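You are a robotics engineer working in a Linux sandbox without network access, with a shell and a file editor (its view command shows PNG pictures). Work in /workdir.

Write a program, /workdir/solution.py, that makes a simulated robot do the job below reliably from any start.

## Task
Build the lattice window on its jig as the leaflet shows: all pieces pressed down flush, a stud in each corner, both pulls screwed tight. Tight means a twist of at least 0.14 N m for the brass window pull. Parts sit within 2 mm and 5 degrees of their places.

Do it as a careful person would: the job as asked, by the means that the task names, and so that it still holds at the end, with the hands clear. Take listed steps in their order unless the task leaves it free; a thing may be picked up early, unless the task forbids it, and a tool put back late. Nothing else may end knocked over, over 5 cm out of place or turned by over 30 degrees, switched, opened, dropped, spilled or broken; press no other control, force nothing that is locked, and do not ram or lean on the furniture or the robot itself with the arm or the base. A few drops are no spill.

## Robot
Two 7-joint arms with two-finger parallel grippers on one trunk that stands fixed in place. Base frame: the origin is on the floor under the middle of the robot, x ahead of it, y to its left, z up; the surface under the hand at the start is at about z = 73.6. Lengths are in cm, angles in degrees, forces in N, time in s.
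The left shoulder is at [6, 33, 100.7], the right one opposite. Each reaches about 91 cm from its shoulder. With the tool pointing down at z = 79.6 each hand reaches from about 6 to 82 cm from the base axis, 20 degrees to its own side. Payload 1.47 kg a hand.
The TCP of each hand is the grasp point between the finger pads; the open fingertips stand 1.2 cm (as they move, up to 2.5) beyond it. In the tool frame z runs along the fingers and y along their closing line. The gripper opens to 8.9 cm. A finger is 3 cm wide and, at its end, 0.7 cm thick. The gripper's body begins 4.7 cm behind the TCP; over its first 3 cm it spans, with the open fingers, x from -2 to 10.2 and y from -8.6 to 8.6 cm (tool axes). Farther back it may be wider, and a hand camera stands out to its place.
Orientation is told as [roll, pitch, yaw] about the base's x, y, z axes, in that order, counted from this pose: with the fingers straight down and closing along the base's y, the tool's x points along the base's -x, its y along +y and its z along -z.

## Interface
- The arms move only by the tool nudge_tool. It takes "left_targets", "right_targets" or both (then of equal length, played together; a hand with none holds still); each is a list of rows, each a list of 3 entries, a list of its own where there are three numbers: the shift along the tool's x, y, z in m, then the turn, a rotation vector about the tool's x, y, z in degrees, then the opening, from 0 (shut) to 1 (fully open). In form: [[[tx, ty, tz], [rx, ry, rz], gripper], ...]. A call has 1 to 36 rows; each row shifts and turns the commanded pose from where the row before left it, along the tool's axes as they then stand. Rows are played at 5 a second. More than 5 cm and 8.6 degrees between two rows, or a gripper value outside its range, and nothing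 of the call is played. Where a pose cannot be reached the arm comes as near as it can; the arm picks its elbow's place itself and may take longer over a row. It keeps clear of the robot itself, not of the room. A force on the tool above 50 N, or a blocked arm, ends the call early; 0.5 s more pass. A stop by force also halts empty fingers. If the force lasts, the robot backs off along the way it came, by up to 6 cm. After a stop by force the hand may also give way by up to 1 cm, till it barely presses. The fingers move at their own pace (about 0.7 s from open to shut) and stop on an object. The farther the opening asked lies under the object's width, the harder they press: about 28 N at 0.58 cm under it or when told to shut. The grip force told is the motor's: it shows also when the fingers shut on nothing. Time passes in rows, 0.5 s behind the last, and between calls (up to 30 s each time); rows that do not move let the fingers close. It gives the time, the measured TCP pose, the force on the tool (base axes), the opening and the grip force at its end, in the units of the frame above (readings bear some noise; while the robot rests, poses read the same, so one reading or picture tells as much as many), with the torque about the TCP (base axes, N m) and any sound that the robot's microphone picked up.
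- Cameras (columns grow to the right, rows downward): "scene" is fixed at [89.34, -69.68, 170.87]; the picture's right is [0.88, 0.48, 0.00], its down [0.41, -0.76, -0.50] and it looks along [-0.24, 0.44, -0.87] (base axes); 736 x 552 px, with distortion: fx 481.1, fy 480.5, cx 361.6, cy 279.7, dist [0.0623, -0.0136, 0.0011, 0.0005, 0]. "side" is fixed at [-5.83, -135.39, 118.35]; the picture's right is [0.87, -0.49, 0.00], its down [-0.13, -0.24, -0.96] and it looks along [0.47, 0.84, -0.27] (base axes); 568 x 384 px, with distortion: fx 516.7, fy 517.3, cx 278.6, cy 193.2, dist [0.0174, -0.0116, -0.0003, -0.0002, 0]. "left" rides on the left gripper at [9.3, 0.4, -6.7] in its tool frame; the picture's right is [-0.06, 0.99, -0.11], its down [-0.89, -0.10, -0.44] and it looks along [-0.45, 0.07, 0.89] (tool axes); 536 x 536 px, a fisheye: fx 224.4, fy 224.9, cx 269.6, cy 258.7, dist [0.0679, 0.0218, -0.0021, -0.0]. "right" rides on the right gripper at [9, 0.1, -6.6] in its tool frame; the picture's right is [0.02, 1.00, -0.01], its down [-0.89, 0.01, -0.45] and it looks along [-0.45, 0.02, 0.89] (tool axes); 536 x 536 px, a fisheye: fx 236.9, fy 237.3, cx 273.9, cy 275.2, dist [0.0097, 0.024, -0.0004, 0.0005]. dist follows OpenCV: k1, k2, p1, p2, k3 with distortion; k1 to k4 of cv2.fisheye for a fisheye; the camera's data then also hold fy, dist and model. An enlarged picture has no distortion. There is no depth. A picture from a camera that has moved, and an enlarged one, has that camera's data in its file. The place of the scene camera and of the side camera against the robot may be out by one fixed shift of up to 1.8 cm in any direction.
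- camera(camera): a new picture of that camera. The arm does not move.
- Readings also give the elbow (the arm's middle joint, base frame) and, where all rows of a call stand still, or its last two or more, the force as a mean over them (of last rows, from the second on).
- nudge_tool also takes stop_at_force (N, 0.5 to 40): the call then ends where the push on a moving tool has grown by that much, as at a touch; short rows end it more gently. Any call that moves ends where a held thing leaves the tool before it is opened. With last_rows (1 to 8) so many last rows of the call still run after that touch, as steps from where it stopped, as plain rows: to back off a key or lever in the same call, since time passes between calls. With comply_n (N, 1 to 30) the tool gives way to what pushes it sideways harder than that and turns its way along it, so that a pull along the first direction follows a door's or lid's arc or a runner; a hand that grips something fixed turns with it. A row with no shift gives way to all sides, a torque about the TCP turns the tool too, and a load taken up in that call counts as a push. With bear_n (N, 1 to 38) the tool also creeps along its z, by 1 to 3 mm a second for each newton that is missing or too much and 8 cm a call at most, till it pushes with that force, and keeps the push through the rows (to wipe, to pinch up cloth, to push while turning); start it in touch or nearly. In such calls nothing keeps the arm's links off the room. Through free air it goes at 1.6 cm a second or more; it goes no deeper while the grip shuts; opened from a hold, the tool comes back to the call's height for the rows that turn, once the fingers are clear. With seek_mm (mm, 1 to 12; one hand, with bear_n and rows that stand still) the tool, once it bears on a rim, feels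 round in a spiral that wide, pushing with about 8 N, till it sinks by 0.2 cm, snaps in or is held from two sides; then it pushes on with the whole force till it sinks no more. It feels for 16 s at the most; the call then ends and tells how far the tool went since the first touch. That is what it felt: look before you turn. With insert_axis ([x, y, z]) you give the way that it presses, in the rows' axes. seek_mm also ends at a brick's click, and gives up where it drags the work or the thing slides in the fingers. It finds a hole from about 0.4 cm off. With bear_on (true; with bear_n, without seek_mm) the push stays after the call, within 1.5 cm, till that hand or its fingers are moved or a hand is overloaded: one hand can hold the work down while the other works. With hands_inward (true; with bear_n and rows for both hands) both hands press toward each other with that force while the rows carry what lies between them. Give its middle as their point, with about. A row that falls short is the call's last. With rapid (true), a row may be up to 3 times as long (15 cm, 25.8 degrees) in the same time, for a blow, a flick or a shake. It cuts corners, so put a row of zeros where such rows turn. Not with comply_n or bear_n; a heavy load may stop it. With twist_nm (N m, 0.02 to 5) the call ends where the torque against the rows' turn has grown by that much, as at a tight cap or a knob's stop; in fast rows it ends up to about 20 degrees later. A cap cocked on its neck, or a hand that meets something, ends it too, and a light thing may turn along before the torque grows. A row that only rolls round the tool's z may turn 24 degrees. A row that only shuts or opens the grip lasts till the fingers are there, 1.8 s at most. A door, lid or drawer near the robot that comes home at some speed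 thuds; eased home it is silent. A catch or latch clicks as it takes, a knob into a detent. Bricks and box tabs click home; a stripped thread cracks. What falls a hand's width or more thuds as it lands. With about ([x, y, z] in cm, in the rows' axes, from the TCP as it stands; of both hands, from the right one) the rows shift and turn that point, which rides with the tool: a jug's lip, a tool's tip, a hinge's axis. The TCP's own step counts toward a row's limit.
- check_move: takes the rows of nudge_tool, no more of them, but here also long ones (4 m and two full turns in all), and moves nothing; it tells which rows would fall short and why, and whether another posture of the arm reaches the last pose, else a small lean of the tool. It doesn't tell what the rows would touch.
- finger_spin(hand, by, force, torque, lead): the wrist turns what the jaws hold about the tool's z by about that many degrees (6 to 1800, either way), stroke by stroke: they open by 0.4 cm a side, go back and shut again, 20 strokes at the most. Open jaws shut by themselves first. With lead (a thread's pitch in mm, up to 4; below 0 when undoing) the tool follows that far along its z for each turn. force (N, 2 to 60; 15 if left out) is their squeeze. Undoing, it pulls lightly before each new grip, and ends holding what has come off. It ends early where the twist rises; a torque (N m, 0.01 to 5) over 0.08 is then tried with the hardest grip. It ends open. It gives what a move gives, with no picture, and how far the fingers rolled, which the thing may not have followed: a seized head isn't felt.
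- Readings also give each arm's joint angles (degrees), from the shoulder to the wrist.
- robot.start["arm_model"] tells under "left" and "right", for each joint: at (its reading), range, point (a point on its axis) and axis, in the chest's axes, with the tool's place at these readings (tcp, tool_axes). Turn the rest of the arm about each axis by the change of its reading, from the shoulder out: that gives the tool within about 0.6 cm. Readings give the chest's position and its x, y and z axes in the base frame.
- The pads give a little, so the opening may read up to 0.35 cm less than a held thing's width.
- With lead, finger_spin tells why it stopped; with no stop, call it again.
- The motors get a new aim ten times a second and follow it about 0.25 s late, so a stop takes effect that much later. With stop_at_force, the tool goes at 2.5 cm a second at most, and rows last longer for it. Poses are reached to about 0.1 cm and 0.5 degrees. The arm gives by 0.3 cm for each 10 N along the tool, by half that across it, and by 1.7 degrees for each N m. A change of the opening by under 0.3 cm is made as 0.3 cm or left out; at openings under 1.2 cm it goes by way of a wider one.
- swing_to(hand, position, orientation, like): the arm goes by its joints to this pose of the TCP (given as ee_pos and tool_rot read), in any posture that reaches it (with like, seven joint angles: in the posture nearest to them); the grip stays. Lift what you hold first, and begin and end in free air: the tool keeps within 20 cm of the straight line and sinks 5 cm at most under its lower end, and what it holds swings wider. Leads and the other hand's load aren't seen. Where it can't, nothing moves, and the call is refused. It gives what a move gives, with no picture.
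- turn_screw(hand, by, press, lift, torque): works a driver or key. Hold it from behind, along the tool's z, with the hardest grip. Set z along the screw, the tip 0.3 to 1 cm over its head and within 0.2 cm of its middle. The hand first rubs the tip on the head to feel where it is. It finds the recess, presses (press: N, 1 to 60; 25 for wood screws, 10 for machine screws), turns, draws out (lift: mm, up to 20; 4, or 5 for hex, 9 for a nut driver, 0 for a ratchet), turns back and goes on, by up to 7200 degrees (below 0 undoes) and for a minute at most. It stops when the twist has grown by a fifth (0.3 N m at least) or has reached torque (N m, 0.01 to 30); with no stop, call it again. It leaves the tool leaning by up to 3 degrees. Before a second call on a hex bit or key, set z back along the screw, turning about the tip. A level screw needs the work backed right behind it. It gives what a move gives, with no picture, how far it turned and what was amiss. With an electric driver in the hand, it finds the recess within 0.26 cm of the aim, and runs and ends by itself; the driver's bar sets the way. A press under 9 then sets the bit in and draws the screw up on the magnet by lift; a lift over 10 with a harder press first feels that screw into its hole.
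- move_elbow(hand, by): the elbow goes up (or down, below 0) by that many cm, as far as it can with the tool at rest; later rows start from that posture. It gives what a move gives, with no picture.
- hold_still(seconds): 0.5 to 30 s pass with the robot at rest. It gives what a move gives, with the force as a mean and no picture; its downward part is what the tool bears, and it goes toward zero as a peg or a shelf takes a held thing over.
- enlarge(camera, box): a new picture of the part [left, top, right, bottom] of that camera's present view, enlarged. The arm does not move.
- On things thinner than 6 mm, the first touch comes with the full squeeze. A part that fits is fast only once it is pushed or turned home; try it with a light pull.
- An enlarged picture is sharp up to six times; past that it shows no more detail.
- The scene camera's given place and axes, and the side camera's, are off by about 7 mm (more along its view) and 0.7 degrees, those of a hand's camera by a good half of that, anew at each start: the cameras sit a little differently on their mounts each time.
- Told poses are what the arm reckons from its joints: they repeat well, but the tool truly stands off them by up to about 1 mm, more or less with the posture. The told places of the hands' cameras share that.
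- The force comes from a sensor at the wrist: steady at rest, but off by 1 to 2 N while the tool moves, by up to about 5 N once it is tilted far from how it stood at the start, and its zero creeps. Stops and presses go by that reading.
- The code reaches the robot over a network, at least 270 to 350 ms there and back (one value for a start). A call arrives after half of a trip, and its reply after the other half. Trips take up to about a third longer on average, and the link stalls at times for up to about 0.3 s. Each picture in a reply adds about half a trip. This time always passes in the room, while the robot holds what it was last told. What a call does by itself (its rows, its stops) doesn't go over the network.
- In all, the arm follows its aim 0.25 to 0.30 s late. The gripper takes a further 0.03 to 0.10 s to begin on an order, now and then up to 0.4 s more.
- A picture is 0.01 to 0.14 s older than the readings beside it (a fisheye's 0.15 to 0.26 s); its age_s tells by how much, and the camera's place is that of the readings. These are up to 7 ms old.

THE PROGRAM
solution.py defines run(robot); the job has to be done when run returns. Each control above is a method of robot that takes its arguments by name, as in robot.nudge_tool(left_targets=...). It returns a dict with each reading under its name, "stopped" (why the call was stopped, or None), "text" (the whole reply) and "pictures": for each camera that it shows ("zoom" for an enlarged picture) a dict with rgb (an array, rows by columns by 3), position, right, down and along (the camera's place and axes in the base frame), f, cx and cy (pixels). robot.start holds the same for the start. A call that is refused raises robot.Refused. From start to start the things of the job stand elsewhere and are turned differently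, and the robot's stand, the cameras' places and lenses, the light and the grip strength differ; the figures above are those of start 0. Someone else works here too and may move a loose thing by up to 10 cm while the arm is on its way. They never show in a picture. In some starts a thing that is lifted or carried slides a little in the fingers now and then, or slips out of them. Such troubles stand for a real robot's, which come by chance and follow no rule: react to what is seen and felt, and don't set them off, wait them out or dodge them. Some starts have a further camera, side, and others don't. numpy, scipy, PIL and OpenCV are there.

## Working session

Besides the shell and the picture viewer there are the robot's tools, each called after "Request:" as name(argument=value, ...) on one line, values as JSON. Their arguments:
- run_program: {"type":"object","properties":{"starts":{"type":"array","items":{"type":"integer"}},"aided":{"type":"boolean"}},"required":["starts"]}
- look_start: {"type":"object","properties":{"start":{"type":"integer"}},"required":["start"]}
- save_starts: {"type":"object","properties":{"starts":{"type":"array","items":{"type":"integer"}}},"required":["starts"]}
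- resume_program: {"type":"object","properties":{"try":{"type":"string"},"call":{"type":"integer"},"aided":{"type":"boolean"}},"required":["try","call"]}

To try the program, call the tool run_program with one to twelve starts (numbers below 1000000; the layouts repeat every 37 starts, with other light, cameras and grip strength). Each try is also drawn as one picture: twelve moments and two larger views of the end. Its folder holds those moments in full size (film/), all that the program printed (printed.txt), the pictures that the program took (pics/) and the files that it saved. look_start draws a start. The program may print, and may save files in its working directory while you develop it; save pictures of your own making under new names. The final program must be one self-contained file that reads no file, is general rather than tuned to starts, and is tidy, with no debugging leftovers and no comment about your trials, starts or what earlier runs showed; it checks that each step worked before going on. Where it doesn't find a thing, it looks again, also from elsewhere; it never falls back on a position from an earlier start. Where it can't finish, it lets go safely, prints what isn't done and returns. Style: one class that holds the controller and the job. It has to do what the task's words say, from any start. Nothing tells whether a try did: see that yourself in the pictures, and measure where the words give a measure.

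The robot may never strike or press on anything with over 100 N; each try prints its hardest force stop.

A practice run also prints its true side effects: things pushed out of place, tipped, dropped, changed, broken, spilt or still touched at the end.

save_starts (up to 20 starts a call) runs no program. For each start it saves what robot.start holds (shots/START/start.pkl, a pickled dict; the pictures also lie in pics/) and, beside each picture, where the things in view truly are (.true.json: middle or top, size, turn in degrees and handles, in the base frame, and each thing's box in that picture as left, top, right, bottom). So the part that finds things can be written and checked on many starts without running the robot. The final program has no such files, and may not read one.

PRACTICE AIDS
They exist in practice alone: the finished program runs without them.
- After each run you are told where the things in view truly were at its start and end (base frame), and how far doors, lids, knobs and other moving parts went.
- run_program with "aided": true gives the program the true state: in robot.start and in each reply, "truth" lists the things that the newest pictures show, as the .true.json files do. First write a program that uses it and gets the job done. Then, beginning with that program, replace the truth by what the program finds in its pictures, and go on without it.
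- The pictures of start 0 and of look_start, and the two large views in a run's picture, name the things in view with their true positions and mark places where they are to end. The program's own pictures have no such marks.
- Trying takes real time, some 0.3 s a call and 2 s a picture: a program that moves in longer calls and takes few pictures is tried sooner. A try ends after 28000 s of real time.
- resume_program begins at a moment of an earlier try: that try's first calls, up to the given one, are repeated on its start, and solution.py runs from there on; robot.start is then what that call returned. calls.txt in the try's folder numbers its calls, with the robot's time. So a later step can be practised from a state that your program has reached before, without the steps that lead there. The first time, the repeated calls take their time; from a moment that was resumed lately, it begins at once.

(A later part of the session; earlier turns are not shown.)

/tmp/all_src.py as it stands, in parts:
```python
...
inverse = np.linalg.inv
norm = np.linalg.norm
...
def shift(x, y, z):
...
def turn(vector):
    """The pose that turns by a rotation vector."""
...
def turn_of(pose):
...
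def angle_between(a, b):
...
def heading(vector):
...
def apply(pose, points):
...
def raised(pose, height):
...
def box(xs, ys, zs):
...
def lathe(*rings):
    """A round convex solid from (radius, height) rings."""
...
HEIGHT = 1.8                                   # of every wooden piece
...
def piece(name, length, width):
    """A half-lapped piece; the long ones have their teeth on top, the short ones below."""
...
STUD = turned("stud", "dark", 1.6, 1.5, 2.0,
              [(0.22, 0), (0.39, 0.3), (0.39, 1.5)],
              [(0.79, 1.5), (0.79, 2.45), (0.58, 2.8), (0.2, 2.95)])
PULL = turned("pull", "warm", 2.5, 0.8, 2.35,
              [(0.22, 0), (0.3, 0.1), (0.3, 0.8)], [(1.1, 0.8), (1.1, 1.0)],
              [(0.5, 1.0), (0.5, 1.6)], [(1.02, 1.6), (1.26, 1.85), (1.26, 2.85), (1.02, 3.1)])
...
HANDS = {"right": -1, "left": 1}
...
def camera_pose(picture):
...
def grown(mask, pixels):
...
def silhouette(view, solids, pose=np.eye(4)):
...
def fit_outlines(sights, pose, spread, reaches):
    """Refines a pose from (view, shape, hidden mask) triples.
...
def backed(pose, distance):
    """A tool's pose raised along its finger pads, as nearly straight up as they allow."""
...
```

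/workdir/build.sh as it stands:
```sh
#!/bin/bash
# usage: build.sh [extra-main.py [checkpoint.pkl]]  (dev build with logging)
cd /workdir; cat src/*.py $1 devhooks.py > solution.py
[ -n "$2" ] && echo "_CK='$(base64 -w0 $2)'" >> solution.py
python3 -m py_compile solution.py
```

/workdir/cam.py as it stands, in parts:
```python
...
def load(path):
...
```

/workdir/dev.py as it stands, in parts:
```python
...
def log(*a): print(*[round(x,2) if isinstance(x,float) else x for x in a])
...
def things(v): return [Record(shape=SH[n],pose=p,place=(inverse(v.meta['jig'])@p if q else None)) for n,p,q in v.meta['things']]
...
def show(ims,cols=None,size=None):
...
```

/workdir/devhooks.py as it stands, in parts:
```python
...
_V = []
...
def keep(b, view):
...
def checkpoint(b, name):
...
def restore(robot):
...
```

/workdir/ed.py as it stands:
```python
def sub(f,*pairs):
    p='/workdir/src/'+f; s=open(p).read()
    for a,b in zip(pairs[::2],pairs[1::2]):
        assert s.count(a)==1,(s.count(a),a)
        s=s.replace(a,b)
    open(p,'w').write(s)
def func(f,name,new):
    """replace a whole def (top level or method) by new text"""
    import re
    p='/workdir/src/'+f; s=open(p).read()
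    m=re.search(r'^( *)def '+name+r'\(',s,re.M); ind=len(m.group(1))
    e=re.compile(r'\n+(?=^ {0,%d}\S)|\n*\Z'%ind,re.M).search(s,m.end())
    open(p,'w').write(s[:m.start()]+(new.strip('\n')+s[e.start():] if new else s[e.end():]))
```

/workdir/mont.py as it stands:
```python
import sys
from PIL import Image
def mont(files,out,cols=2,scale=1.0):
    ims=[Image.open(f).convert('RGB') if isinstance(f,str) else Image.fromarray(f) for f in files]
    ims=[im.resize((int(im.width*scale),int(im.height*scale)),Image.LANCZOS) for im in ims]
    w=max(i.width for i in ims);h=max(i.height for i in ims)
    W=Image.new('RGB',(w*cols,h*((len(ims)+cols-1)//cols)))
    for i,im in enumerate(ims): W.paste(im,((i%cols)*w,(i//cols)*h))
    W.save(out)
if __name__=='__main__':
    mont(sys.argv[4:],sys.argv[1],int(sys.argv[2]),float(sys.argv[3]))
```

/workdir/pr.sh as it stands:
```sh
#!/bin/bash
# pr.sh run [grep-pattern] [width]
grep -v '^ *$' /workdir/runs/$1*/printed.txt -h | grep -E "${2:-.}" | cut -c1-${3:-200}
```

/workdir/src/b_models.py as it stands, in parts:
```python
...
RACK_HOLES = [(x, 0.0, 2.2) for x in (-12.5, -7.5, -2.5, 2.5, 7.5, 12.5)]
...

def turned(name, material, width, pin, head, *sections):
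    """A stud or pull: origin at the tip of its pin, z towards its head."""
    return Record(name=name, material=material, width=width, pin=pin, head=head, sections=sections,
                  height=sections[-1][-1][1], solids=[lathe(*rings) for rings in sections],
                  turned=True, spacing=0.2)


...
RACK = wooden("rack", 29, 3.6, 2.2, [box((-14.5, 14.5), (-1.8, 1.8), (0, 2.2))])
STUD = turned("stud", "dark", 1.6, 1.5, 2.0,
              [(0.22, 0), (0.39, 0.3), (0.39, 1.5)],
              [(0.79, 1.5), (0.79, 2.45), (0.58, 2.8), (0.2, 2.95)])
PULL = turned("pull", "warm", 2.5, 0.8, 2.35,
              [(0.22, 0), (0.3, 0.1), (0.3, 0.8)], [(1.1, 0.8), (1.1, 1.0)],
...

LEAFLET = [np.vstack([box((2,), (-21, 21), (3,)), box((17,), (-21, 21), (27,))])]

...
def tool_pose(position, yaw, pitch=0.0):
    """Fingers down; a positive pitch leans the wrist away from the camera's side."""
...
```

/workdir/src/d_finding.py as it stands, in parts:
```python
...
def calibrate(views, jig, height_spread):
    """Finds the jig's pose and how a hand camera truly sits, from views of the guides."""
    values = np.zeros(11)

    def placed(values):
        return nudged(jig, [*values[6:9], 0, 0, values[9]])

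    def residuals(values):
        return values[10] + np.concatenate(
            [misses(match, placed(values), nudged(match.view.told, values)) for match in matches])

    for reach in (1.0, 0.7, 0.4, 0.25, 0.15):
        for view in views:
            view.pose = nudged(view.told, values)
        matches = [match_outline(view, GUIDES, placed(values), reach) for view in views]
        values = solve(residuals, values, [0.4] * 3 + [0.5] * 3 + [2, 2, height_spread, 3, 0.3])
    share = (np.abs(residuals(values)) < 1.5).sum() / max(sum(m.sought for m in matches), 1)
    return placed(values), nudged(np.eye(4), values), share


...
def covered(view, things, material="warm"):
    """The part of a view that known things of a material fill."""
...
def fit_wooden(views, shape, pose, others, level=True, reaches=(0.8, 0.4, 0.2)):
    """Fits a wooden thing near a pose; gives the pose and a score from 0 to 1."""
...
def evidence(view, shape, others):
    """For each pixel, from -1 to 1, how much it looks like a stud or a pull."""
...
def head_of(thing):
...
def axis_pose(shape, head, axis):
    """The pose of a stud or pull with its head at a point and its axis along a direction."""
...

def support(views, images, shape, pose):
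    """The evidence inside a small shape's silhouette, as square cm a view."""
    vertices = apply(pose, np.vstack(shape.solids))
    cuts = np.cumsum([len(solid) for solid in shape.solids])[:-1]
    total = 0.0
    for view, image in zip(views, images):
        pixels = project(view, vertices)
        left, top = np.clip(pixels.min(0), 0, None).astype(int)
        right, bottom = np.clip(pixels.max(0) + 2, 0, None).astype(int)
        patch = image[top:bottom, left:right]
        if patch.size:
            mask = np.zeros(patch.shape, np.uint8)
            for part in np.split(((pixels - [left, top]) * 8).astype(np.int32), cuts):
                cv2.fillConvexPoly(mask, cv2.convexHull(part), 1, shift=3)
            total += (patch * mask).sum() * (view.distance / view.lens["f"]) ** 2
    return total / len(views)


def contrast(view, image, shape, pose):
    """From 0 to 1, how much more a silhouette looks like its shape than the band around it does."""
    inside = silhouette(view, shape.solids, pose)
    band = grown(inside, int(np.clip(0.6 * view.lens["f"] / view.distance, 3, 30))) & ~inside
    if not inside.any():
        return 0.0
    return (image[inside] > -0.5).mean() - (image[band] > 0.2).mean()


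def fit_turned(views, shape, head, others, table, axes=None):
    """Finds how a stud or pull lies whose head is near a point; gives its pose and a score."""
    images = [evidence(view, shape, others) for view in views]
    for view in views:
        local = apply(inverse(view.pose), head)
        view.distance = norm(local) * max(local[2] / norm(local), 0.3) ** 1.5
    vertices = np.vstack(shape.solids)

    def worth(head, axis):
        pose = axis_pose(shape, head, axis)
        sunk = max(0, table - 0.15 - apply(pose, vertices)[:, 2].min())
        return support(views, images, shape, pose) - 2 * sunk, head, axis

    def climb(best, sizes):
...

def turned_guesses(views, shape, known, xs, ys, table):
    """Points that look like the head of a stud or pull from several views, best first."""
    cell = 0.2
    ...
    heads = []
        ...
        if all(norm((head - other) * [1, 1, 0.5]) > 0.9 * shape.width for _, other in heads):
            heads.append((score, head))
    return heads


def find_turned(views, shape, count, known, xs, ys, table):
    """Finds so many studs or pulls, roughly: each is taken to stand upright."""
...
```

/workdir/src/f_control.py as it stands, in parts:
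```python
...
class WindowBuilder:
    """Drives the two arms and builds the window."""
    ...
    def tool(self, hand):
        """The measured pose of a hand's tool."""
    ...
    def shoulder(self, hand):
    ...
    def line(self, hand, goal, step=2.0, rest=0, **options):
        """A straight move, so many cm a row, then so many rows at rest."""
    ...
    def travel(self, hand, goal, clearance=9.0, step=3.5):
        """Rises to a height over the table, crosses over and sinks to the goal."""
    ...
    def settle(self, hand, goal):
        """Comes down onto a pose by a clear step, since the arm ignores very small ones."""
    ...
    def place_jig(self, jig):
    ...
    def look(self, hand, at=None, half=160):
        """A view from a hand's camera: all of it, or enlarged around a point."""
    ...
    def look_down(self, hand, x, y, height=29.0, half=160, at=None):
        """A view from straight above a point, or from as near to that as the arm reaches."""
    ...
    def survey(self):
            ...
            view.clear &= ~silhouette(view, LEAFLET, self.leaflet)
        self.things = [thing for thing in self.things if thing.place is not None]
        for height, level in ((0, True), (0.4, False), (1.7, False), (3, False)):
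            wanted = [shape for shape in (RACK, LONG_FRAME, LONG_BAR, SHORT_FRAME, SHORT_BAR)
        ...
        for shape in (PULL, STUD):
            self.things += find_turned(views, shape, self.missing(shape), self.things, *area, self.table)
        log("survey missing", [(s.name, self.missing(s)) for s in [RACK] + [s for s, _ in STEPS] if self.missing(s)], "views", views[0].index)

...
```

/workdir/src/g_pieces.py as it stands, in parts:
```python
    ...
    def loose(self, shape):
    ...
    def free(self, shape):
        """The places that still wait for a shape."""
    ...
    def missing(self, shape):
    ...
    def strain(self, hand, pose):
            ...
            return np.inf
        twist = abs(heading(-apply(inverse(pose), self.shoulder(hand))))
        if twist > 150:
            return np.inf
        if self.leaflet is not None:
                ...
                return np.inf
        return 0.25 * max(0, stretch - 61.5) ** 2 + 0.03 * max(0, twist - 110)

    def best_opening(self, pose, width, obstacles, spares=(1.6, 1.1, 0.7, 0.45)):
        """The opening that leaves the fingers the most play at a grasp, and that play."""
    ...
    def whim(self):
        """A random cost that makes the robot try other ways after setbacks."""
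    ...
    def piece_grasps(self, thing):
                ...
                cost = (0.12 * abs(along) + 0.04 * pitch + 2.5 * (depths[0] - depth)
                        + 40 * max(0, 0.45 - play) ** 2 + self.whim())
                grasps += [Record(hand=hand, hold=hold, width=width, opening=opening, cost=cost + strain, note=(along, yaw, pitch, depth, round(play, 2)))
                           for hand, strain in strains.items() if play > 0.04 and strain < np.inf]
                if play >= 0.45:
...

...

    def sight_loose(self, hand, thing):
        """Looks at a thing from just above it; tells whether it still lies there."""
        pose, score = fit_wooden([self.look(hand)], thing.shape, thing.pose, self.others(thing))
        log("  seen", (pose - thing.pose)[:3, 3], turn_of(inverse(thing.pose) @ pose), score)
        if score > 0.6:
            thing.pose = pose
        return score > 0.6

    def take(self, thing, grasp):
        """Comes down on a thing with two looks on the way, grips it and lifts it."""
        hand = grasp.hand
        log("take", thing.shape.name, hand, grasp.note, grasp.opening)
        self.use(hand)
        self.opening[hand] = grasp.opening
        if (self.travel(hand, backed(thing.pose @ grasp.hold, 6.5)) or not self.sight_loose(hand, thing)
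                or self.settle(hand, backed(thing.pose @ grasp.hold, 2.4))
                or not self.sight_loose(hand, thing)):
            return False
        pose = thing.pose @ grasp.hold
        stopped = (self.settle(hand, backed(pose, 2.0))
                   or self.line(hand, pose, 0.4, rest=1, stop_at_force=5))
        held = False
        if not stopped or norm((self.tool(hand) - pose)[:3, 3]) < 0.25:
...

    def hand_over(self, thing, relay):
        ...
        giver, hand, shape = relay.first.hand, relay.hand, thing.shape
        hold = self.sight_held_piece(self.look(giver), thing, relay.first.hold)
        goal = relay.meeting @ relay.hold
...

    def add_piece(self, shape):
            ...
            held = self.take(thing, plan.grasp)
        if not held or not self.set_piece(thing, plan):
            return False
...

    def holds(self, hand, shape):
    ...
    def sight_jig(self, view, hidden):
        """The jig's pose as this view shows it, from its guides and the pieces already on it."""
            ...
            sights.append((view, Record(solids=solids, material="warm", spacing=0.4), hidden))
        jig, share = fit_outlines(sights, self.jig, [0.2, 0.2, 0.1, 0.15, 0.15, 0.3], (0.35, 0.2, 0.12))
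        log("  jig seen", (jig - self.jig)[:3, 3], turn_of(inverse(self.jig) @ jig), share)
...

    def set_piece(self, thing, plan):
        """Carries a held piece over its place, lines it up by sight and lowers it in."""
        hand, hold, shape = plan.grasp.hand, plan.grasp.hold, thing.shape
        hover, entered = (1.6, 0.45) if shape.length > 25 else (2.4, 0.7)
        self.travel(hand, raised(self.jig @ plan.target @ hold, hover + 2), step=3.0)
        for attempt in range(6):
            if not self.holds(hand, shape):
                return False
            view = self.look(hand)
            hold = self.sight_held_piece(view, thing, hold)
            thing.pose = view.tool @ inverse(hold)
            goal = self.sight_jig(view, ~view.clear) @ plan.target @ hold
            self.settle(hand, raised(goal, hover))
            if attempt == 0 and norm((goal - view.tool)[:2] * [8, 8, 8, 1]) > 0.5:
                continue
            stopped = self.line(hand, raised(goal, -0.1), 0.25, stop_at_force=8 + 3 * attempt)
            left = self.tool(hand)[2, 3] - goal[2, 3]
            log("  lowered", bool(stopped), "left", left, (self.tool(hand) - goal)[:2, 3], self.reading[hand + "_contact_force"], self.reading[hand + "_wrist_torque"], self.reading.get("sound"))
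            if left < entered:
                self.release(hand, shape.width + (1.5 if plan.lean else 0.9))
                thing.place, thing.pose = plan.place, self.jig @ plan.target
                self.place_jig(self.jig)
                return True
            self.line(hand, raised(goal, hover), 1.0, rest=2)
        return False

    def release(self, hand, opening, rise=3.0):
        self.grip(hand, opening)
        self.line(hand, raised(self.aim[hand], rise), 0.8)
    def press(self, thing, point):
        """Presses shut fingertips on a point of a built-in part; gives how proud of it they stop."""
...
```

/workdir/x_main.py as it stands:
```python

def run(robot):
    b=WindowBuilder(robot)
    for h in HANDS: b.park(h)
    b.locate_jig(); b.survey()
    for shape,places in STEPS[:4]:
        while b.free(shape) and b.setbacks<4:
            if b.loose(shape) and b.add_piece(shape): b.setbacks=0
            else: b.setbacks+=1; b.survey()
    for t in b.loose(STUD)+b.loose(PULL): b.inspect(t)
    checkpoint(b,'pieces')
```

View /workdir/m1.png

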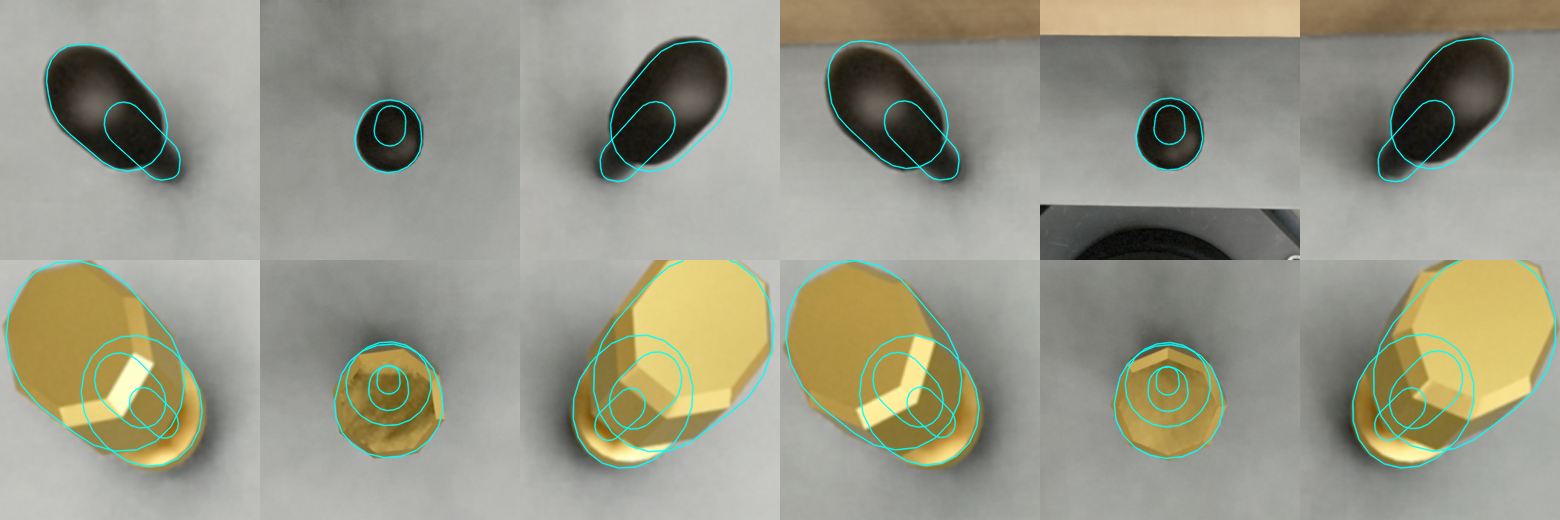

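```bash
cd /workdir && python3 - <<'E'
from ed import *
func('d_finding.py','find_turned','')
sub('d_finding.py','''            heads.append((score, head))
    return heads''','''            heads.append((score, head))
    return heads[:25]''')
sub('f_control.py','''        self.things = [thing for thing in self.things if thing.place is not None]
''','''        before = self.loose(STUD) + self.loose(PULL)
        self.things = [thing for thing in self.things if thing.place is not None]
''','''            self.things += find_turned(views, shape, self.missing(shape), self.things, *area, self.table)
''','''            guesses = turned_guesses(views, shape, self.things, *area, self.table)
            self.confirm(shape, guesses, [thing for thing in before if thing.shape is shape])
''')
func('f_control.py','inspect','''
    def confirm(self, shape, guesses, before):
        """Keeps the studs or pulls that are seen where they were, and looks closely for the rest."""
        self.things += [thing for thing in before if any(
            score > 0.3 and norm((head - head_of(thing)) * [1, 1, 0.2]) < 0.6 for score, head in guesses)]
        for score, head in guesses[:self.missing(shape) + 4 + 2 * self.setbacks]:
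            thing = Record(shape=shape, pose=axis_pose(shape, head, Z), place=None)
            if self.missing(shape) and not self.known(thing) and self.inspect(thing):
                log("  guess", float(score))
                self.things.append(thing)

    def known(self, thing):
        """Whether another stud or pull is known to be where this one seems to be."""
        return any(other.shape is thing.shape
                   and norm((head_of(other) - head_of(thing))[:2]) < 0.7 * thing.shape.width
                   for other in self.others(thing))

    def inspect(self, thing):
        """Finds just how a stud or pull lies, from three close views; tells whether it is there."""
        shape, head = thing.shape, head_of(thing)
        hand = min(HANDS, key=lambda hand: norm(head - self.shoulder(hand)) - 5 * (hand == self.active))
        views = [self.look_down(hand, head[0] + dx, head[1] + dy, 18.5, 60, head)
                 for dx, dy in ((-8, -8), (4, 0), (-8, 8))]
        thing.pose, score = fit_turned(views, shape, head, self.others(thing), self.table)
        log("inspect", shape.name, head_of(thing) - self.table * Z, thing.pose[:3, 2], score, "views", views[0].index)
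        if abs(thing.pose[2, 2]) > 0.995:
            thing.pose = axis_pose(shape, head_of(thing), Z * np.sign(thing.pose[2, 2]))
        lowest = apply(thing.pose, np.vstack(shape.solids))[:, 2].min()
        for floor in (self.table, self.jig[2, 3]):
            if abs(floor - lowest) < 0.25:
                thing.pose = raised(thing.pose, floor - lowest)
        return score > 0.62 and not self.known(thing)
''')
func('g_pieces.py','sight_loose','''
    def sight_loose(self, hand, thing):
        """Looks at a thing from just above it; gives its pose, or None if it isn't there."""
        shape, others = thing.shape, self.others(thing)
        if shape.turned:
            view = self.look(hand, head_of(thing), 90)
            pose, score = track_turned(view, shape, thing.pose, others, (X, Y))
        else:
            pose, score = fit_wooden([self.look(hand)], shape, thing.pose, others)
        log("  seen", (pose - thing.pose)[:3, 3], turn_of(inverse(thing.pose) @ pose), score) if score < 0.85 or norm((pose - thing.pose)[:3, 3]) > 0.2 or shape.turned else None
        return pose if score > 0.6 else None

    def end_view(self, hand, shape, hold):
        """How far off the vertical a hand's camera sees the nearer end of a held piece."""
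        camera = (hold @ self.mount[hand])[:3, 3]
        return min(angle_between(camera - [end * shape.length / 2, 0, HEIGHT], Z) for end in (1, -1))
''')
sub('g_pieces.py','''        if (self.travel(hand, backed(thing.pose @ grasp.hold, 6.5)) or not self.sight_loose(hand, thing)
                or self.settle(hand, backed(thing.pose @ grasp.hold, 2.4))
                or not self.sight_loose(hand, thing)):
            return False
        pose = thing.pose @ grasp.hold
        stopped = (self.settle(hand, backed(pose, 2.0))
                   or self.line(hand, pose, 0.4, rest=1, stop_at_force=5))
''','''        stopped = self.travel(hand, backed(thing.pose @ grasp.hold, 6.5))
        seen = None if stopped else self.sight_loose(hand, thing)
        if seen is None:
            return False
        thing.pose, pose = seen, seen @ grasp.hold
        if self.settle(hand, backed(pose, 2.2)) or self.sight_loose(hand, thing) is None:
            return False
        stopped = self.line(hand, pose, 0.4, rest=1, stop_at_force=5)
''',
'''                        + 40 * max(0, 0.45 - play) ** 2 + self.whim())
''','''                        + 40 * max(0, 0.45 - play) ** 2 + self.whim()
                        + 0.06 * max(0, self.end_view("right", shape, hold) - 15) * (shape.length < 25))
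''',
'[0.2, 0.2, 0.1, 0.15, 0.15, 0.3]','[0.2, 0.2, 0.02, 0.1, 0.1, 0.3]')
func('g_pieces.py','sight_held_piece','''
    def sight_held_piece(self, hand, view, thing, hold):
        """How the hand truly holds a piece, which may have slid or swung in the fingers."""
        shape = thing.shape
        sights = [(view, shape, grown(covered(view, self.others(thing)), 1))]
        guess = view.tool @ inverse(hold)
        pose, share = fit_outlines(sights, guess, [0.3, 0, 0, 0, 0, 0.5], (0.6, 0.3, 0.15))
        log("  in hand", (hold @ inverse(view.tool) @ pose)[:3, 3], turn_of(hold @ inverse(view.tool) @ pose), share)
        if share > 0.8:
            slid = abs((inverse(guess) @ pose)[0, 3])
            return inverse(pose) @ view.tool if slid > 0.012 * self.end_view(hand, shape, hold) else hold
        for slide, swing in itertools.product((0, -1, 1), (0, -5, 5, -11, 11)):
            guess = view.tool @ shift(slide, 0, 2) @ turn(swing * Y) @ shift(0, 0, -2) @ inverse(hold)
            fit = fit_outlines(sights, guess, [0.6, 0.05, 0.3, 0.5, 4, 0.5], (0.6, 0.4, 0.25, 0.12))
            pose, share = max((pose, share), fit, key=lambda fit: fit[1])
        log("  SLID", (hold @ inverse(view.tool) @ pose)[:3, 3], turn_of(hold @ inverse(view.tool) @ pose), share)
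        return inverse(pose) @ view.tool if share > 0.8 else hold
''')
func('g_pieces.py','set_piece','''
    def set_piece(self, thing, plan):
        """Carries a held piece over its place, lines it up by sight, lowers it and lets go."""
        hand, hold, shape = plan.grasp.hand, plan.grasp.hold, thing.shape
        hover = 1.6 if shape.length > 25 else 2.4
        self.travel(hand, raised(self.jig @ plan.target @ hold, hover + 2), step=3.0)
        for attempt in range(3):
            if not self.holds(hand, shape):
                return False
            view = self.look(hand)
            hold = self.sight_held_piece(hand, view, thing, plan.grasp.hold)
            thing.pose = view.tool @ inverse(hold)
            stray = self.chance.uniform(-0.1, 0.1, 2) * (attempt + self.setbacks > 1)
            goal = self.sight_jig(view, ~view.clear) @ shift(*stray, 0) @ plan.target @ hold
            self.settle(hand, raised(goal, hover))
            self.line(hand, raised(goal, -0.1), 0.25, stop_at_force=8)
            left = self.tool(hand)[2, 3] - goal[2, 3]
            log("  lowered", "left", left, (self.tool(hand) - goal)[:2, 3], self.reading[hand + "_contact_force"], self.reading.get("sound"))
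            if left < hover - 1 or attempt == 2:
                break
            self.line(hand, raised(goal, hover + 1), 1.0, rest=2)
        held = self.holds(hand, shape)
        self.release(hand, shape.width + (1.5 if plan.lean else 0.9))
        if held:
            thing.place, thing.pose = plan.place, self.jig @ plan.target
            self.place_jig(self.jig)
        return held
''')
sub('g_pieces.py','self.sight_held_piece(self.look(giver), thing','self.sight_held_piece(giver, self.look(giver), thing')
sub('d_finding.py','''    for view in views:
        local = apply(inverse(view.pose), head)
        view.distance = norm(local) * max(local[2] / norm(local), 0.3) ** 1.5
''','',
'''def support(''','''def pixel_size(view, point):
    """How many cm a pixel of an enlarged view covers at a point."""
    local = apply(inverse(view.pose), point)
    return norm(local) * max(local[2] / norm(local), 0.3) ** 1.5 / view.lens["f"]


def support(''',
'(view.distance / view.lens["f"]) ** 2','view.pixel ** 2',
'0.6 * view.lens["f"] / view.distance','0.6 / view.pixel',
'''    images = [evidence(view, shape, others) for view in views]
    vertices''','''    images = [evidence(view, shape, others) for view in views]
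    for view in views:
        view.pixel = pixel_size(view, head)
    vertices''',
'''def turned_guesses(''','''def track_turned(view, shape, pose, others, ways):
    """Shifts a stud or pull along some directions onto its image; gives the pose and a score."""
    image = evidence(view, shape, others)
    view.pixel = pixel_size(view, pose[:3, 3])
    for size, way in itertools.product((0.2, 0.2, 0.1, 0.05, 0.025, 0.012), ways):
        pose = max((shift(*sign * size * way) @ pose for sign in (0, 1, -1)),
                   key=lambda trial: support([view], [image], shape, trial))
    return pose, contrast(view, image, shape, pose)


def turned_guesses(''')
E
sed -i 's/    for t in b.loose(STUD)+b.loose(PULL): b.inspect(t)//' x_main.py; ./build.sh x_main.py
python3 - <<'E'
from dev import *
M=[]
for st in range(20):
    s=pickle.load(open(f'shots/{st}/start.pkl','rb'))
    for h in HANDS:
        b=WindowBuilder.__new__(WindowBuilder); b.reading=s
        m=inverse(b.tool(h))@camera_pose(s['pictures'][h]); M.append([*m[:3,3],angle_between(m[:3,2],Z)])
print(np.min(M,0),np.max(M,0))
E
```

```text
[ 8.51 -0.61 -6.69 26.57] [ 9.69  0.65 -6.05 36.05]
```

Request:
run_program(starts=[18], aided=true)

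```text
start 18: the program ran to its end; ended at 833 s after 442 calls; force stops 0; side effects: none; picture: runs/011_start18/film.png
truly, at the start (base frame, cm): long frame piece middle [58.3, -35.4, 74.5], turned 179.0 degrees; long frame piece middle [61.8, 25.0, 74.5], turned -4.0 degrees; long lattice bar middle [63.9, 30.9, 74.5], turned 2.0 degrees; long lattice bar middle [65.4, -27.5, 74.5], turned -6.0 degrees; long lattice bar middle [68.8, 49.8, 74.5], turned 34.0 degrees; short frame piece middle [54.8, -41.1, 74.5], turned -175.0 degrees; short frame piece middle [67.1, 35.4, 74.5], turned 177.0 degrees; short lattice bar middle [63.7, -31.6, 74.5], turned 0.0 degrees; short lattice bar middle [57.1, 19.6, 74.5], turned -173.0 degrees; short lattice bar middle [65.8, -18.9, 74.5], turned 4.0 degrees; short lattice bar middle [69.8, -54.0, 74.5], turned -2.0 degrees; short lattice bar middle [59.0, -47.2, 74.5], turned 9.0 degrees; iron corner stud middle [44.9, -6.3, 75.1], turned 67.0 degrees; iron corner stud middle [51.5, -21.0, 75.1], turned -79.0 degrees; iron corner stud middle [44.1, -13.2, 75.1], turned -140.0 degrees; iron corner stud middle [43.4, 11.5, 75.1], turned -79.0 degrees
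truly, at the end (base frame, cm): long frame piece middle [76.6, -0.7, 75.7], turned -90.0 degrees; long frame piece middle [57.0, -0.7, 75.7], turned -90.0 degrees; long lattice bar middle [66.8, -0.7, 75.7], turned -90.0 degrees; long lattice bar middle [62.2, -0.7, 75.7], turned 90.0 degrees; long lattice bar middle [71.4, -0.7, 75.7], turned -90.0 degrees; short frame piece middle [66.8, -14.5, 75.7], turned 180.0 degrees; short frame piece middle [66.9, 13.1, 75.7], turned 180.0 degrees; short lattice bar middle [66.9, -0.7, 75.7], turned 0.0 degrees; short lattice bar middle [66.9, 8.1, 75.7], turned 180.0 degrees; short lattice bar middle [66.9, 3.7, 75.7], turned 0.0 degrees; short lattice bar middle [66.8, -9.5, 75.7], turned 0.0 degrees; short lattice bar middle [66.8, -5.1, 75.7], turned 0.0 degrees; iron corner stud middle [44.9, -6.3, 75.1], turned 67.0 degrees; iron corner stud middle [51.5, -21.0, 75.1], turned -79.0 degrees; iron corner stud middle [44.1, -13.2, 75.1], turned -140.0 degrees; iron corner stud middle [43.4, 11.5, 75.1], turned -79.0 degrees
   -0.   -0.25] 1.0
[725]   jig seen [0.03 0.03 0.  ] [-0.04 -0.07  0.08] 0.71
[733]   lowered left 1.35 [-0.01  0.06] [0.0, -0.5, 0.0] None
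[749] plan short lattice bar 0.35 [ 0.  -8.8  0. ] 0
[749] take short lattice bar right (-2.3, 0, 0, 1.05, 0.5) 2.8
[754]   seen [-0.21  0.05 -0.01] [0.01 0.01 0.05] 0.99
[761]   closed  1.2 [ 0.05  0.03 -0.07]
[768]   in hand [ 0.04  0.   -0.  ] [-0.   0.  -0.2] 0.93
[768]   jig seen [-0.01  0.03 -0.01] [-0.11 -0.02  0.08] 0.75
[777]   lowered left 0.02 [0.01 0.  ] [0.5, 0.0, 2.4] None
[793] plan short lattice bar 3.18 [0.  4.4 0. ] 0
[793] take short lattice bar right (-2.3, 180, 10, 0.65, 0.35) 1.9
[803]   closed  1.2 [0.03 0.02 0.03]
[808]   in hand [-0.04 -0.   -0.  ] [ 0.   -0.   -0.14] 0.98
[808]   jig seen [ 0.05  0.01 -0.  ] [-0.01 -0.05  0.1 ] 0.68
[816]   lowered left 0.05 [0.07 0.03] [-0.5, -0.8, 3.0] None
[833] CHECKPOINT pieces 833.1
```

```bash
cd /workdir && ./pr.sh 011 "plan|lowered|press|survey|SLID|inspect" 120 | tail -42; tail -1 runs/011*/calls.txt
```

```text
[112] inspect pull [ 75.66 -24.38   2.46] [-0.01 -0.04  1.  ] 0.93 views 17
[122] inspect pull [ 50.58 -31.11   2.43] [ 0.   -0.05  1.  ] 0.94 views 20
[132] inspect stud [ 51.5  -21.01   2.03] [-0.02 -0.06  1.  ] 0.95 views 23
[149] inspect stud [43.38 11.41  2.02] [-0.03 -0.06  1.  ] 0.93 views 26
[165] inspect stud [ 44.16 -13.16   2.03] [-0.02 -0.05  1.  ] 0.94 views 29
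[174] inspect stud [44.91 -6.31  2.03] [-0.04 -0.09  1.  ] 0.94 views 32
[174] survey missing [] views 7
[174] plan long frame piece 0.26 [-9.8  0.   0. ] 0
[209]   lowered left 0.47 [-0.01  0.01] [0.1, 0.4, 0.0] None
[226] plan long frame piece 2.64 [9.79 0.   0.15] 7
[255]   lowered left 0.14 [0.   0.04] [-0.6, 0.5, 3.1] None
[274] plan long lattice bar 0.26 [-4.6  0.   0. ] 0
[328] survey missing [] views 43
[328] plan long lattice bar 0.26 [-4.6  0.   0. ] 0
[378] survey missing [] views 55
[378] plan long lattice bar 0.28 [-4.6  0.   0. ] 0
[408]   lowered left 0.28 [-0.09  0.03] [-0.4, -0.3, 0.8] None
[425] plan long lattice bar 0.26 [0. 0. 0.] 0
[460]   lowered left 0.1 [ 0.   -0.03] [0.0, 0.1, 2.2] None
[476] plan long lattice bar 1.04 [4.6 0.  0. ] 0
[507]   lowered left 0.37 [0.05 0.02] [-2.9, 1.1, 6.0] None
[525] plan short frame piece 0.28 [ 0.  13.8  0. ] 0
[551]   lowered left -0.01 [-0.01  0.01] [-0.4, 0.2, 2.5] None
[566] plan short frame piece 0.28 [  0.  -13.8   0. ] 0
[598]   lowered left -0.05 [-0.02  0.07] [-0.1, 0.8, 2.0] None
[614] plan short lattice bar 0.28 [0.  8.8 0. ] 0
[645]   lowered left 0.01 [0.01 0.08] [-0.1, 0.2, 1.5] None
[661] plan short lattice bar 0.68 [0. 0. 0.] 0
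[690]   lowered left 0.04 [0.09 0.05] [-0.9, -0.9, 2.2] None
[706] plan short lattice bar 0.28 [ 0.  -4.4  0. ] 0
[733]   lowered left 1.35 [-0.01  0.06] [0.0, -0.5, 0.0] None
[749] plan short lattice bar 0.35 [ 0.  -8.8  0. ] 0
[777]   lowered left 0.02 [0.01 0.  ] [0.5, 0.0, 2.4] None
[793] plan short lattice bar 3.18 [0.  4.4 0. ] 0
[816]   lowered left 0.05 [0.07 0.03] [-0.5, -0.8, 3.0] None
442 833.1 s nudge_tool
```

```bash
cd /workdir && cat > src/h_small.py <<'E'

    # ------------------------------------------------------------ the studs and pulls

    def turned_grasps(self, thing):
        """The ways in which either hand can take a stud or pull by its head, as it lies."""
        shape, obstacles, grasps = thing.shape, self.obstacles(thing), []
        for spin, pitch in itertools.product(range(0, 360, 15), range(-180, 180, 5)):
            frame = thing.pose @ tool_pose(shape.head * Z, spin, pitch)
            lean = angle_between(frame[:3, 2], -Z)
            if lean > 63 or abs(frame[2, 1]) > 0.25:
                continue
            strains = {hand: self.strain(hand, frame @ shift(0, 0, -2)) for hand in HANDS}
            for side, depth in shape.grips if min(strains.values()) < np.inf else ():
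                hold = tool_pose(shape.head * Z, 0, pitch) @ shift(-side, 0, depth - 2.5)
                pose = thing.pose @ turn(spin * Z) @ hold
                opening, play = self.best_opening(pose, shape.width + 0.1, obstacles)
                cost = (0.03 * lean + 6 * abs(frame[2, 1]) + 0.8 * abs(side) + 3 * max(0, 0.6 - depth)
                        + 40 * max(0, 0.45 - play) ** 2 + self.whim())
                grasps += [Record(hand=hand, hold=turn(spin * Z) @ hold, plain_hold=hold, width=shape.width,
                                  opening=opening, cost=cost + strain + self.swing_cost(hand, pose), note=(spin, pitch, side, depth, round(play, 2)))
                           for hand, strain in strains.items() if play > 0.04 and strain < np.inf]
        best = {}
        for grasp in sorted(grasps, key=lambda grasp: grasp.cost):
            best.setdefault((grasp.hand, grasp.plain_hold.tobytes()), grasp)
        return list(best.values())

    def swing_cost(self, hand, pose):
        """A small cost for turning the camera away from pointing outwards."""
        return 0.004 * abs(heading(-apply(inverse(pose), self.shoulder(hand))))

    def turned_plan(self, thing, grasps, targets):
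        """The best grasp and target for a stud or pull; the fingers may stop it short of a seat."""
        shape, obstacles, best = thing.shape, self.obstacles(thing), Record(cost=np.inf)
        for grasp, target in itertools.product(grasps, targets):
            if grasp.cost + target.cost >= best.cost:
                continue
            pose = target.pose @ grasp.plain_hold
            fingers = apply(pose, box((-1.5, 1.5), (0,), (2.5,)))
            short = max(0, target.surface + 0.17 - fingers[:, 2].min())
            lean = angle_between(pose[:3, 2], -Z)
            if short > target.leeway or lean > 60:
                continue
            for spin in target.spins:
                seat = raised(target.pose @ turn(spin * Z), short)
                pose = seat @ grasp.plain_hold
                cost = (grasp.cost + target.cost + 0.03 * lean + 2 * short
                        + self.strain(grasp.hand, pose) + self.swing_cost(grasp.hand, pose))
                if cost < best.cost:
                    opening, play = self.best_opening(raised(pose, 0.2), shape.width + 0.1, obstacles)
                    cost += 40 * max(0, 0.35 - play) ** 2 + self.whim()
                    if cost < best.cost and play > 0.2:
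                        best = Record(cost=cost, grasp=grasp, target=target, seat=seat, short=short,
                                      opening=opening)
        return best

    def holes(self, shape, poses, places):
        """Targets for a stud or pull from its poses when seated in them."""
        return [Record(pose=pose, place=place, surface=pose[2, 3] + shape.pin, leeway=shape.pin - 0.5,
                       spins=range(0, 360, 15), cost=0.0, hole=True) for pose, place in zip(poses, places)]

    def window_holes(self, shape):
        return self.holes(shape, [self.jig @ place for place in self.free(shape)], self.free(shape))

    def rack_holes(self, thing):
        """The holes of the rack that hold nothing."""
        tops = [apply(rack.pose, top) for rack in self.loose(RACK) for top in RACK_HOLES]
        heads = [head_of(other) for other in self.things if other.shape.turned]
        poses = [shift(*top - thing.shape.pin * Z) for top in tops
                 if all(norm(head - top - Z) > 2 for head in heads)]
        return self.holes(thing.shape, poses, itertools.repeat(None))

    def sight_hole(self, view, top, hidden):
        """Where a view shows the mouth of a hole that is expected at a point; None if nowhere."""
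        fits = [fit_outlines([(view, mouth, hidden)], shift(*top), [0.4, 0.4, 0, 0, 0, 0], (0.5, 0.3, 0.2, 0.1))
                for mouth in MOUTHS]
        pose, share = max(fits, key=lambda fit: fit[1])
        log("  hole", pose[:3, 3] - top, np.array([f[1] for f in fits]), "view", view.index)
        return pose[:3, 3] if share > 0.5 else None
E
python3 - <<'E'
from ed import *
sub('b_models.py','def turned(name, material, width, pin, head, *sections):','def turned(name, material, width, pin, head, depths, *sections):',
'pin=pin, head=head, sections=sections,\n','pin=pin, head=head,\n                  grips=list(itertools.product((0, -0.9, 0.9), depths)),\n',
'"dark", 1.6, 1.5, 2.0,','"dark", 1.6, 1.5, 2.0, (0.6, 0.33, 0.08),','"warm", 2.5, 0.8, 2.35,','"warm", 2.5, 0.8, 2.35, (0.75, 0.3),',
'''LEAFLET = ''','''MOUTHS = [Record(solids=[lathe((radius, 0))], material="dark", spacing=0.1) for radius in (0.31, 0.4, 0.47)]
LEAFLET = ''')
sub('g_pieces.py','''        twist = abs(heading(-apply(inverse(pose), self.shoulder(hand))))
        if twist > 150:
''','''        shoulder = apply(inverse(pose), self.shoulder(hand))
        twist, bend = abs(heading(-shoulder)), np.degrees(np.arccos(-shoulder[2] / norm(shoulder)))
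        if twist > 150 or bend < 25:
''','''0.03 * max(0, twist - 110)''','''0.03 * max(0, twist - 110) + 0.15 * max(0, 38 - bend)''')
E
cat > x_small.py <<'E'

def run(robot):
    import time
    b=restore(robot)
    def txt(): print('   >',[l for l in b.reading['text'].split('\n') if not l.startswith(('left_','right_','chest','clock'))], b.reading[hand+'_contact_force'], b.reading[hand+'_wrist_torque'], b.reading[hand+'_width'])
    for shape in (STUD,STUD,STUD,STUD,PULL):
        t0=time.process_time()
        P=[(b.turned_plan(t,b.turned_grasps(t),b.window_holes(shape)),t) for t in b.loose(shape)]
        plan,thing=min(P,key=lambda p:p[0].cost); log('plans',np.array([p.cost for p,_ in P]),time.process_time()-t0)
        if plan.cost==np.inf: continue
        hand=plan.grasp.hand; log(plan.target.place[:2,3],plan.short,plan.opening)
        if not b.take(thing,plan.grasp): return
        hold=plan.grasp.plain_hold; goal=plan.seat@hold
        b.travel(hand,raised(goal,shape.pin+1.8)); b.settle(hand,raised(goal,shape.pin+1.5))
        top=apply(plan.target.pose,shape.pin*Z)
        v=b.look(hand,top+1.5*Z,80)
        guess=v.tool@inverse(hold)
        p,s=fit_outlines([(v,shape,None)],guess,[.3,.03,.05,.5,5,0],(.4,.25,.12)); log('in hand',(inverse(guess)@p)[:3,3],turn_of(inverse(guess)@p),s)
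        thing.pose=guess; keep(b,b.look(hand,top+1.5*Z,80)); _V.pop()
        h=b.sight_hole(v,top,grown(silhouette(v,shape.solids,guess),4))
        if h is not None: goal=shift(*h-top)@goal
        b.settle(hand,raised(goal,shape.pin+0.4-plan.short))
        b.line(hand,goal,0.2,stop_at_force=5); log('lowered',(b.tool(hand)-goal)[:3,3]); txt()
        b.play(hand,[b.aim[hand]]*3,bear_n=10,seek_mm=4,insert_axis=(-goal[2,:3]).tolist()); log('seek',(b.tool(hand)-goal)[:3,3]); txt()
        b.aim[hand]=b.tool(hand)
        thing.place=plan.target.place; b.place_jig(b.jig)
        if shape is PULL: break
        b.release(hand,plan.opening)
        b.press(thing,shape.height*Z)
    b.look(hand,top+1.5*Z,80)
    checkpoint(b,'pull')
E
./build.sh x_small.py runs/011_start18/ck_pieces.pkl
```

```text
(no output)
```

Request:
resume_program(try="011_start18", call=442, aided=true)

```text
start 18: the program ran to its end; ended at 1141 s after 132 calls; force stops 0; side effects: lw pull is still touched; picture: runs/012_start18/film.png
truly, at the start (base frame, cm): long frame piece middle [58.3, -35.4, 74.5], turned 179.0 degrees; long frame piece middle [61.8, 25.0, 74.5], turned -4.0 degrees; long lattice bar middle [63.9, 30.9, 74.5], turned 2.0 degrees; long lattice bar middle [65.4, -27.5, 74.5], turned -6.0 degrees; long lattice bar middle [68.8, 49.8, 74.5], turned 34.0 degrees; short frame piece middle [54.8, -41.1, 74.5], turned -175.0 degrees; short frame piece middle [67.1, 35.4, 74.5], turned 177.0 degrees; short lattice bar middle [63.7, -31.6, 74.5], turned 0.0 degrees; short lattice bar middle [57.1, 19.6, 74.5], turned -173.0 degrees; short lattice bar middle [65.8, -18.9, 74.5], turned 4.0 degrees; short lattice bar middle [69.8, -54.0, 74.5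], turned -2.0 degrees; short lattice bar middle [59.0, -47.2, 74.5], turned 9.0 degrees; iron corner stud middle [44.9, -6.3, 75.1], turned 67.0 degrees; iron corner stud middle [51.5, -21.0, 75.1], turned -79.0 degrees; iron corner stud middle [44.1, -13.2, 75.1], turned -140.0 degrees; iron corner stud middle [43.4, 11.5, 75.1], turned -79.0 degrees
truly, at the end (base frame, cm): long frame piece middle [76.6, -0.7, 75.7], turned -90.0 degrees; long frame piece middle [57.0, -0.6, 75.7], turned -90.0 degrees; long lattice bar middle [66.8, -0.7, 75.7], turned -90.0 degrees; long lattice bar middle [62.2, -0.7, 75.7], turned 90.0 degrees; long lattice bar middle [71.4, -0.7, 75.7], turned -90.0 degrees; short frame piece middle [66.7, -14.5, 75.7], turned 180.0 degrees; short frame piece middle [66.9, 13.1, 75.7], turned 180.0 degrees; short lattice bar middle [66.8, -0.7, 75.7], turned 0.0 degrees; short lattice bar middle [66.9, 8.1, 75.7], turned 180.0 degrees; short lattice bar middle [66.8, 3.7, 75.7], turned 0.0 degrees; short lattice bar middle [66.8, -9.5, 75.7], turned 0.0 degrees; short lattice bar middle [66.8, -5.1, 75.7], turned 0.0 degrees; iron corner stud middle [76.5, -14.6, 76.5], turned 71.0 degrees; iron corner stud middle [57.1, 13.1, 76.5], turned -50.0 degrees; iron corner stud middle [56.9, -14.5, 76.5], turned -154.0 degrees; iron corner stud middle [76.7, 13.0, 76.5], turned -63.0 degrees
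09, -0.02]'] [0.3, 4.7, 8.8] [0.27, 0.13, 0.07] 1.6
[1094]   press right [  9.8  -13.8    3.25] pitch 10.0 proud -0.15 [-0.8, -1.0, 0.9] None
[1095] plans [0.34 0.02] 1.61
[1095] [  0.  -13.8] 0 4.2
[1095] take pull right (180, 0, 0, 0.75, 0.5) 4.2
[1100]   seen [ 0.01 -0.01  0.  ] [0. 0. 0.] 0.95
[1106]   seen [-0.04 -0.04  0.  ] [0. 0. 0.] 0.94
[1110]   closed  2.48 [ 0.02 -0.   -0.05]
[1118] in hand [0.16 0.01 0.01] [-0.05  1.75  0.  ] 0.22
[1118]   hole [-0.06 -0.06  0.  ] [1.   1.   0.41] view 18
[1124] lowered [0.   0.05 0.31]
   > ["right joints allow a turn about the tool's z of: [190.0, -200.0]"] [-0.8, 0.9, 3.0] [0.12, 0.04, 0.02] 2.48
[1141] seek [-0.03  0.06  0.22]
   > ["right joints allow a turn about the tool's z of: [190.0, -200.0]", 'the right tool went since the first touch: [-0.03, 0.02, -0.08]'] [-1.3, 0.3, 9.1] [0.11, -0.04, 0.04] 2.48
[1141] CHECKPOINT pull 1140.8
```

```bash
cd /workdir && ./pr.sh 012 . 260 | sed -E 's/"(left|right) joints allow[^"]*",? ?//; s/the (left|right) tool went since the first touch/went/; s/the force on the tool changed.*got//' | grep -v "seen" | head -50; cat > t4.py <<'E'
from dev import *
fs=sorted(glob.glob('runs/012*/pics/*zoom.png'),key=lambda f:int(os.path.basename(f).split('_')[0])); print(len(fs))
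show([np.array(Image.open(fs[i]).convert('RGB')) for i in (2,6,10,14,18,20)],3,400)
E
python3 t4.py
```

```text
[833] plans [0.55 0.57 0.56 0.69] 10.01
[833] [-9.8 13.8] 0.27 3.3
[833] take stud right (195, 0, 0, 0.6, 0.5) 3.3
[855]   closed  1.6 [0.07 0.04 0.03]
[866] in hand [ 0.1   0.04 -0.01] [-0.1 -0.8  0. ] 0.78
[866]   hole [ 0.12 -0.01  0.  ] [0.35 1.   1.  ] view 2
[872] lowered [-0.04  0.03  0.  ]
   > [] [-0.3, -0.4, -0.2] [0.08, -0.04, 0.01] 1.6
[889] seek [-0.04 -0.02 -0.18]
   > ['went: [-0.04, -0.09, 0.0]'] [1.6, 3.2, 6.5] [0.05, 0.01, 0.05] 1.6
[897]   press right [-9.8  13.8   3.25] pitch 0.0 proud -0.12 [0.0, -0.4, 1.1] None
[899] plans [0.58 0.57 0.7 ] 9.22
[899] [ -9.8 -13.8] 0.27 3.3
[899] take stud right (210, 0, 0, 0.6, 0.5) 2.8
[924]   closed  1.55 [ 0.03  0.03 -0.06]
[930] in hand [ 0.16  0.03 -0.02] [-0.28  1.64  0.  ] 1.0
[930]   hole [-0.02 -0.01  0.  ] [0. 1. 1.] view 6
[937] lowered [ 0.05  0.04 -0.05]
   > [] [-0.1, -0.3, -0.2] [0.05, -0.01, 0.02] 1.55
[945] seek [-0.27 -0.06 -0.16]
   > ['went: [-0.29, -0.12, 0.03]', 'stopped in row 3 (right hand): it sank and bears again, or is held from two sides; the commanded pose is now the measu
[954]   press right [ -9.8  -13.8    3.25] pitch 0.0 proud -0.12 [-0.8, -0.8, 1.4] None
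[955] plans [1.65 1.8 ] 6.27
[955] [ 9.8 13.8] 0.52 3.3
[955] take stud left (150, 10, 0, 0.6, 0.5) 3.3
[979]   closed  1.6 [ 0.05 -0.04  0.02]
[992] in hand [ 0.03  0.02 -0.01] [-0.2  -1.78 -0.  ] 0.83
[992]   hole [ 0.02 -0.07  0.  ] [0.3  1.   0.45] view 10
[1002] lowered [-0.02  0.03  0.03]
   > [] [0.1, 0.0, 0.1] [0.01, 0.02, 0.02] 1.6
[1020] seek [-0.34 -0.01 -0.24]
   > ['went: [-0.36, -0.04, 0.02]'] [3.1, 2.2, 6.9] [-0.02, 0.06, 0.02] 1.6
[1028]   press left [ 9.8  13.8   3.25] pitch 10.0 proud -0.15 [-0.3, 0.4, 1.3] None
[1030] plans [1.8] 3.67
[1030] [  9.8 -13.8] 0.52 3.3
[1030] take stud right (180, 10, 0, 0.6, 0.5) 3.3
[1051]   closed  1.6 [-0.06 -0.01 -0.01]
[1062] in hand [ 0.02  0.03 -0.01] [-0.19  1.45  0.  ] 0.97
[1062]   hole [ 0.03 -0.07  0.  ] [0.05 1.   1.  ] view 14
[1068] lowered [0.06 0.02 0.06]
   > [] [-0.3, -0.2, -0.3] [0.08, 0.0, 0.03] 1.6
[1085] seek [-0.12 -0.08 -0.13]
   > ['went: [-0.19, -0.09, -0.02]'] [0.3, 4.7, 8.8] [0.27, 0.13, 0.07] 1.6
[1094]   press right [  9.8  -13.8    3.25] pitch 10.0 proud -0.15 [-0.8, -1.0, 0.9] None
[1095] plans [0.34 0.02] 1.61
[1095] [  0.  -13.8] 0 4.2
[1095] take pull right (180, 0, 0, 0.75, 0.5) 4.2
[1110]   closed  2.48 [ 0.02 -0.   -0.05]
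[1118] in hand [0.16 0.01 0.01] [-0.05  1.75  0.  ] 0.22
[1118]   hole [-0.06 -0.06  0.  ] [1.   1.   0.41] view 18
21
```

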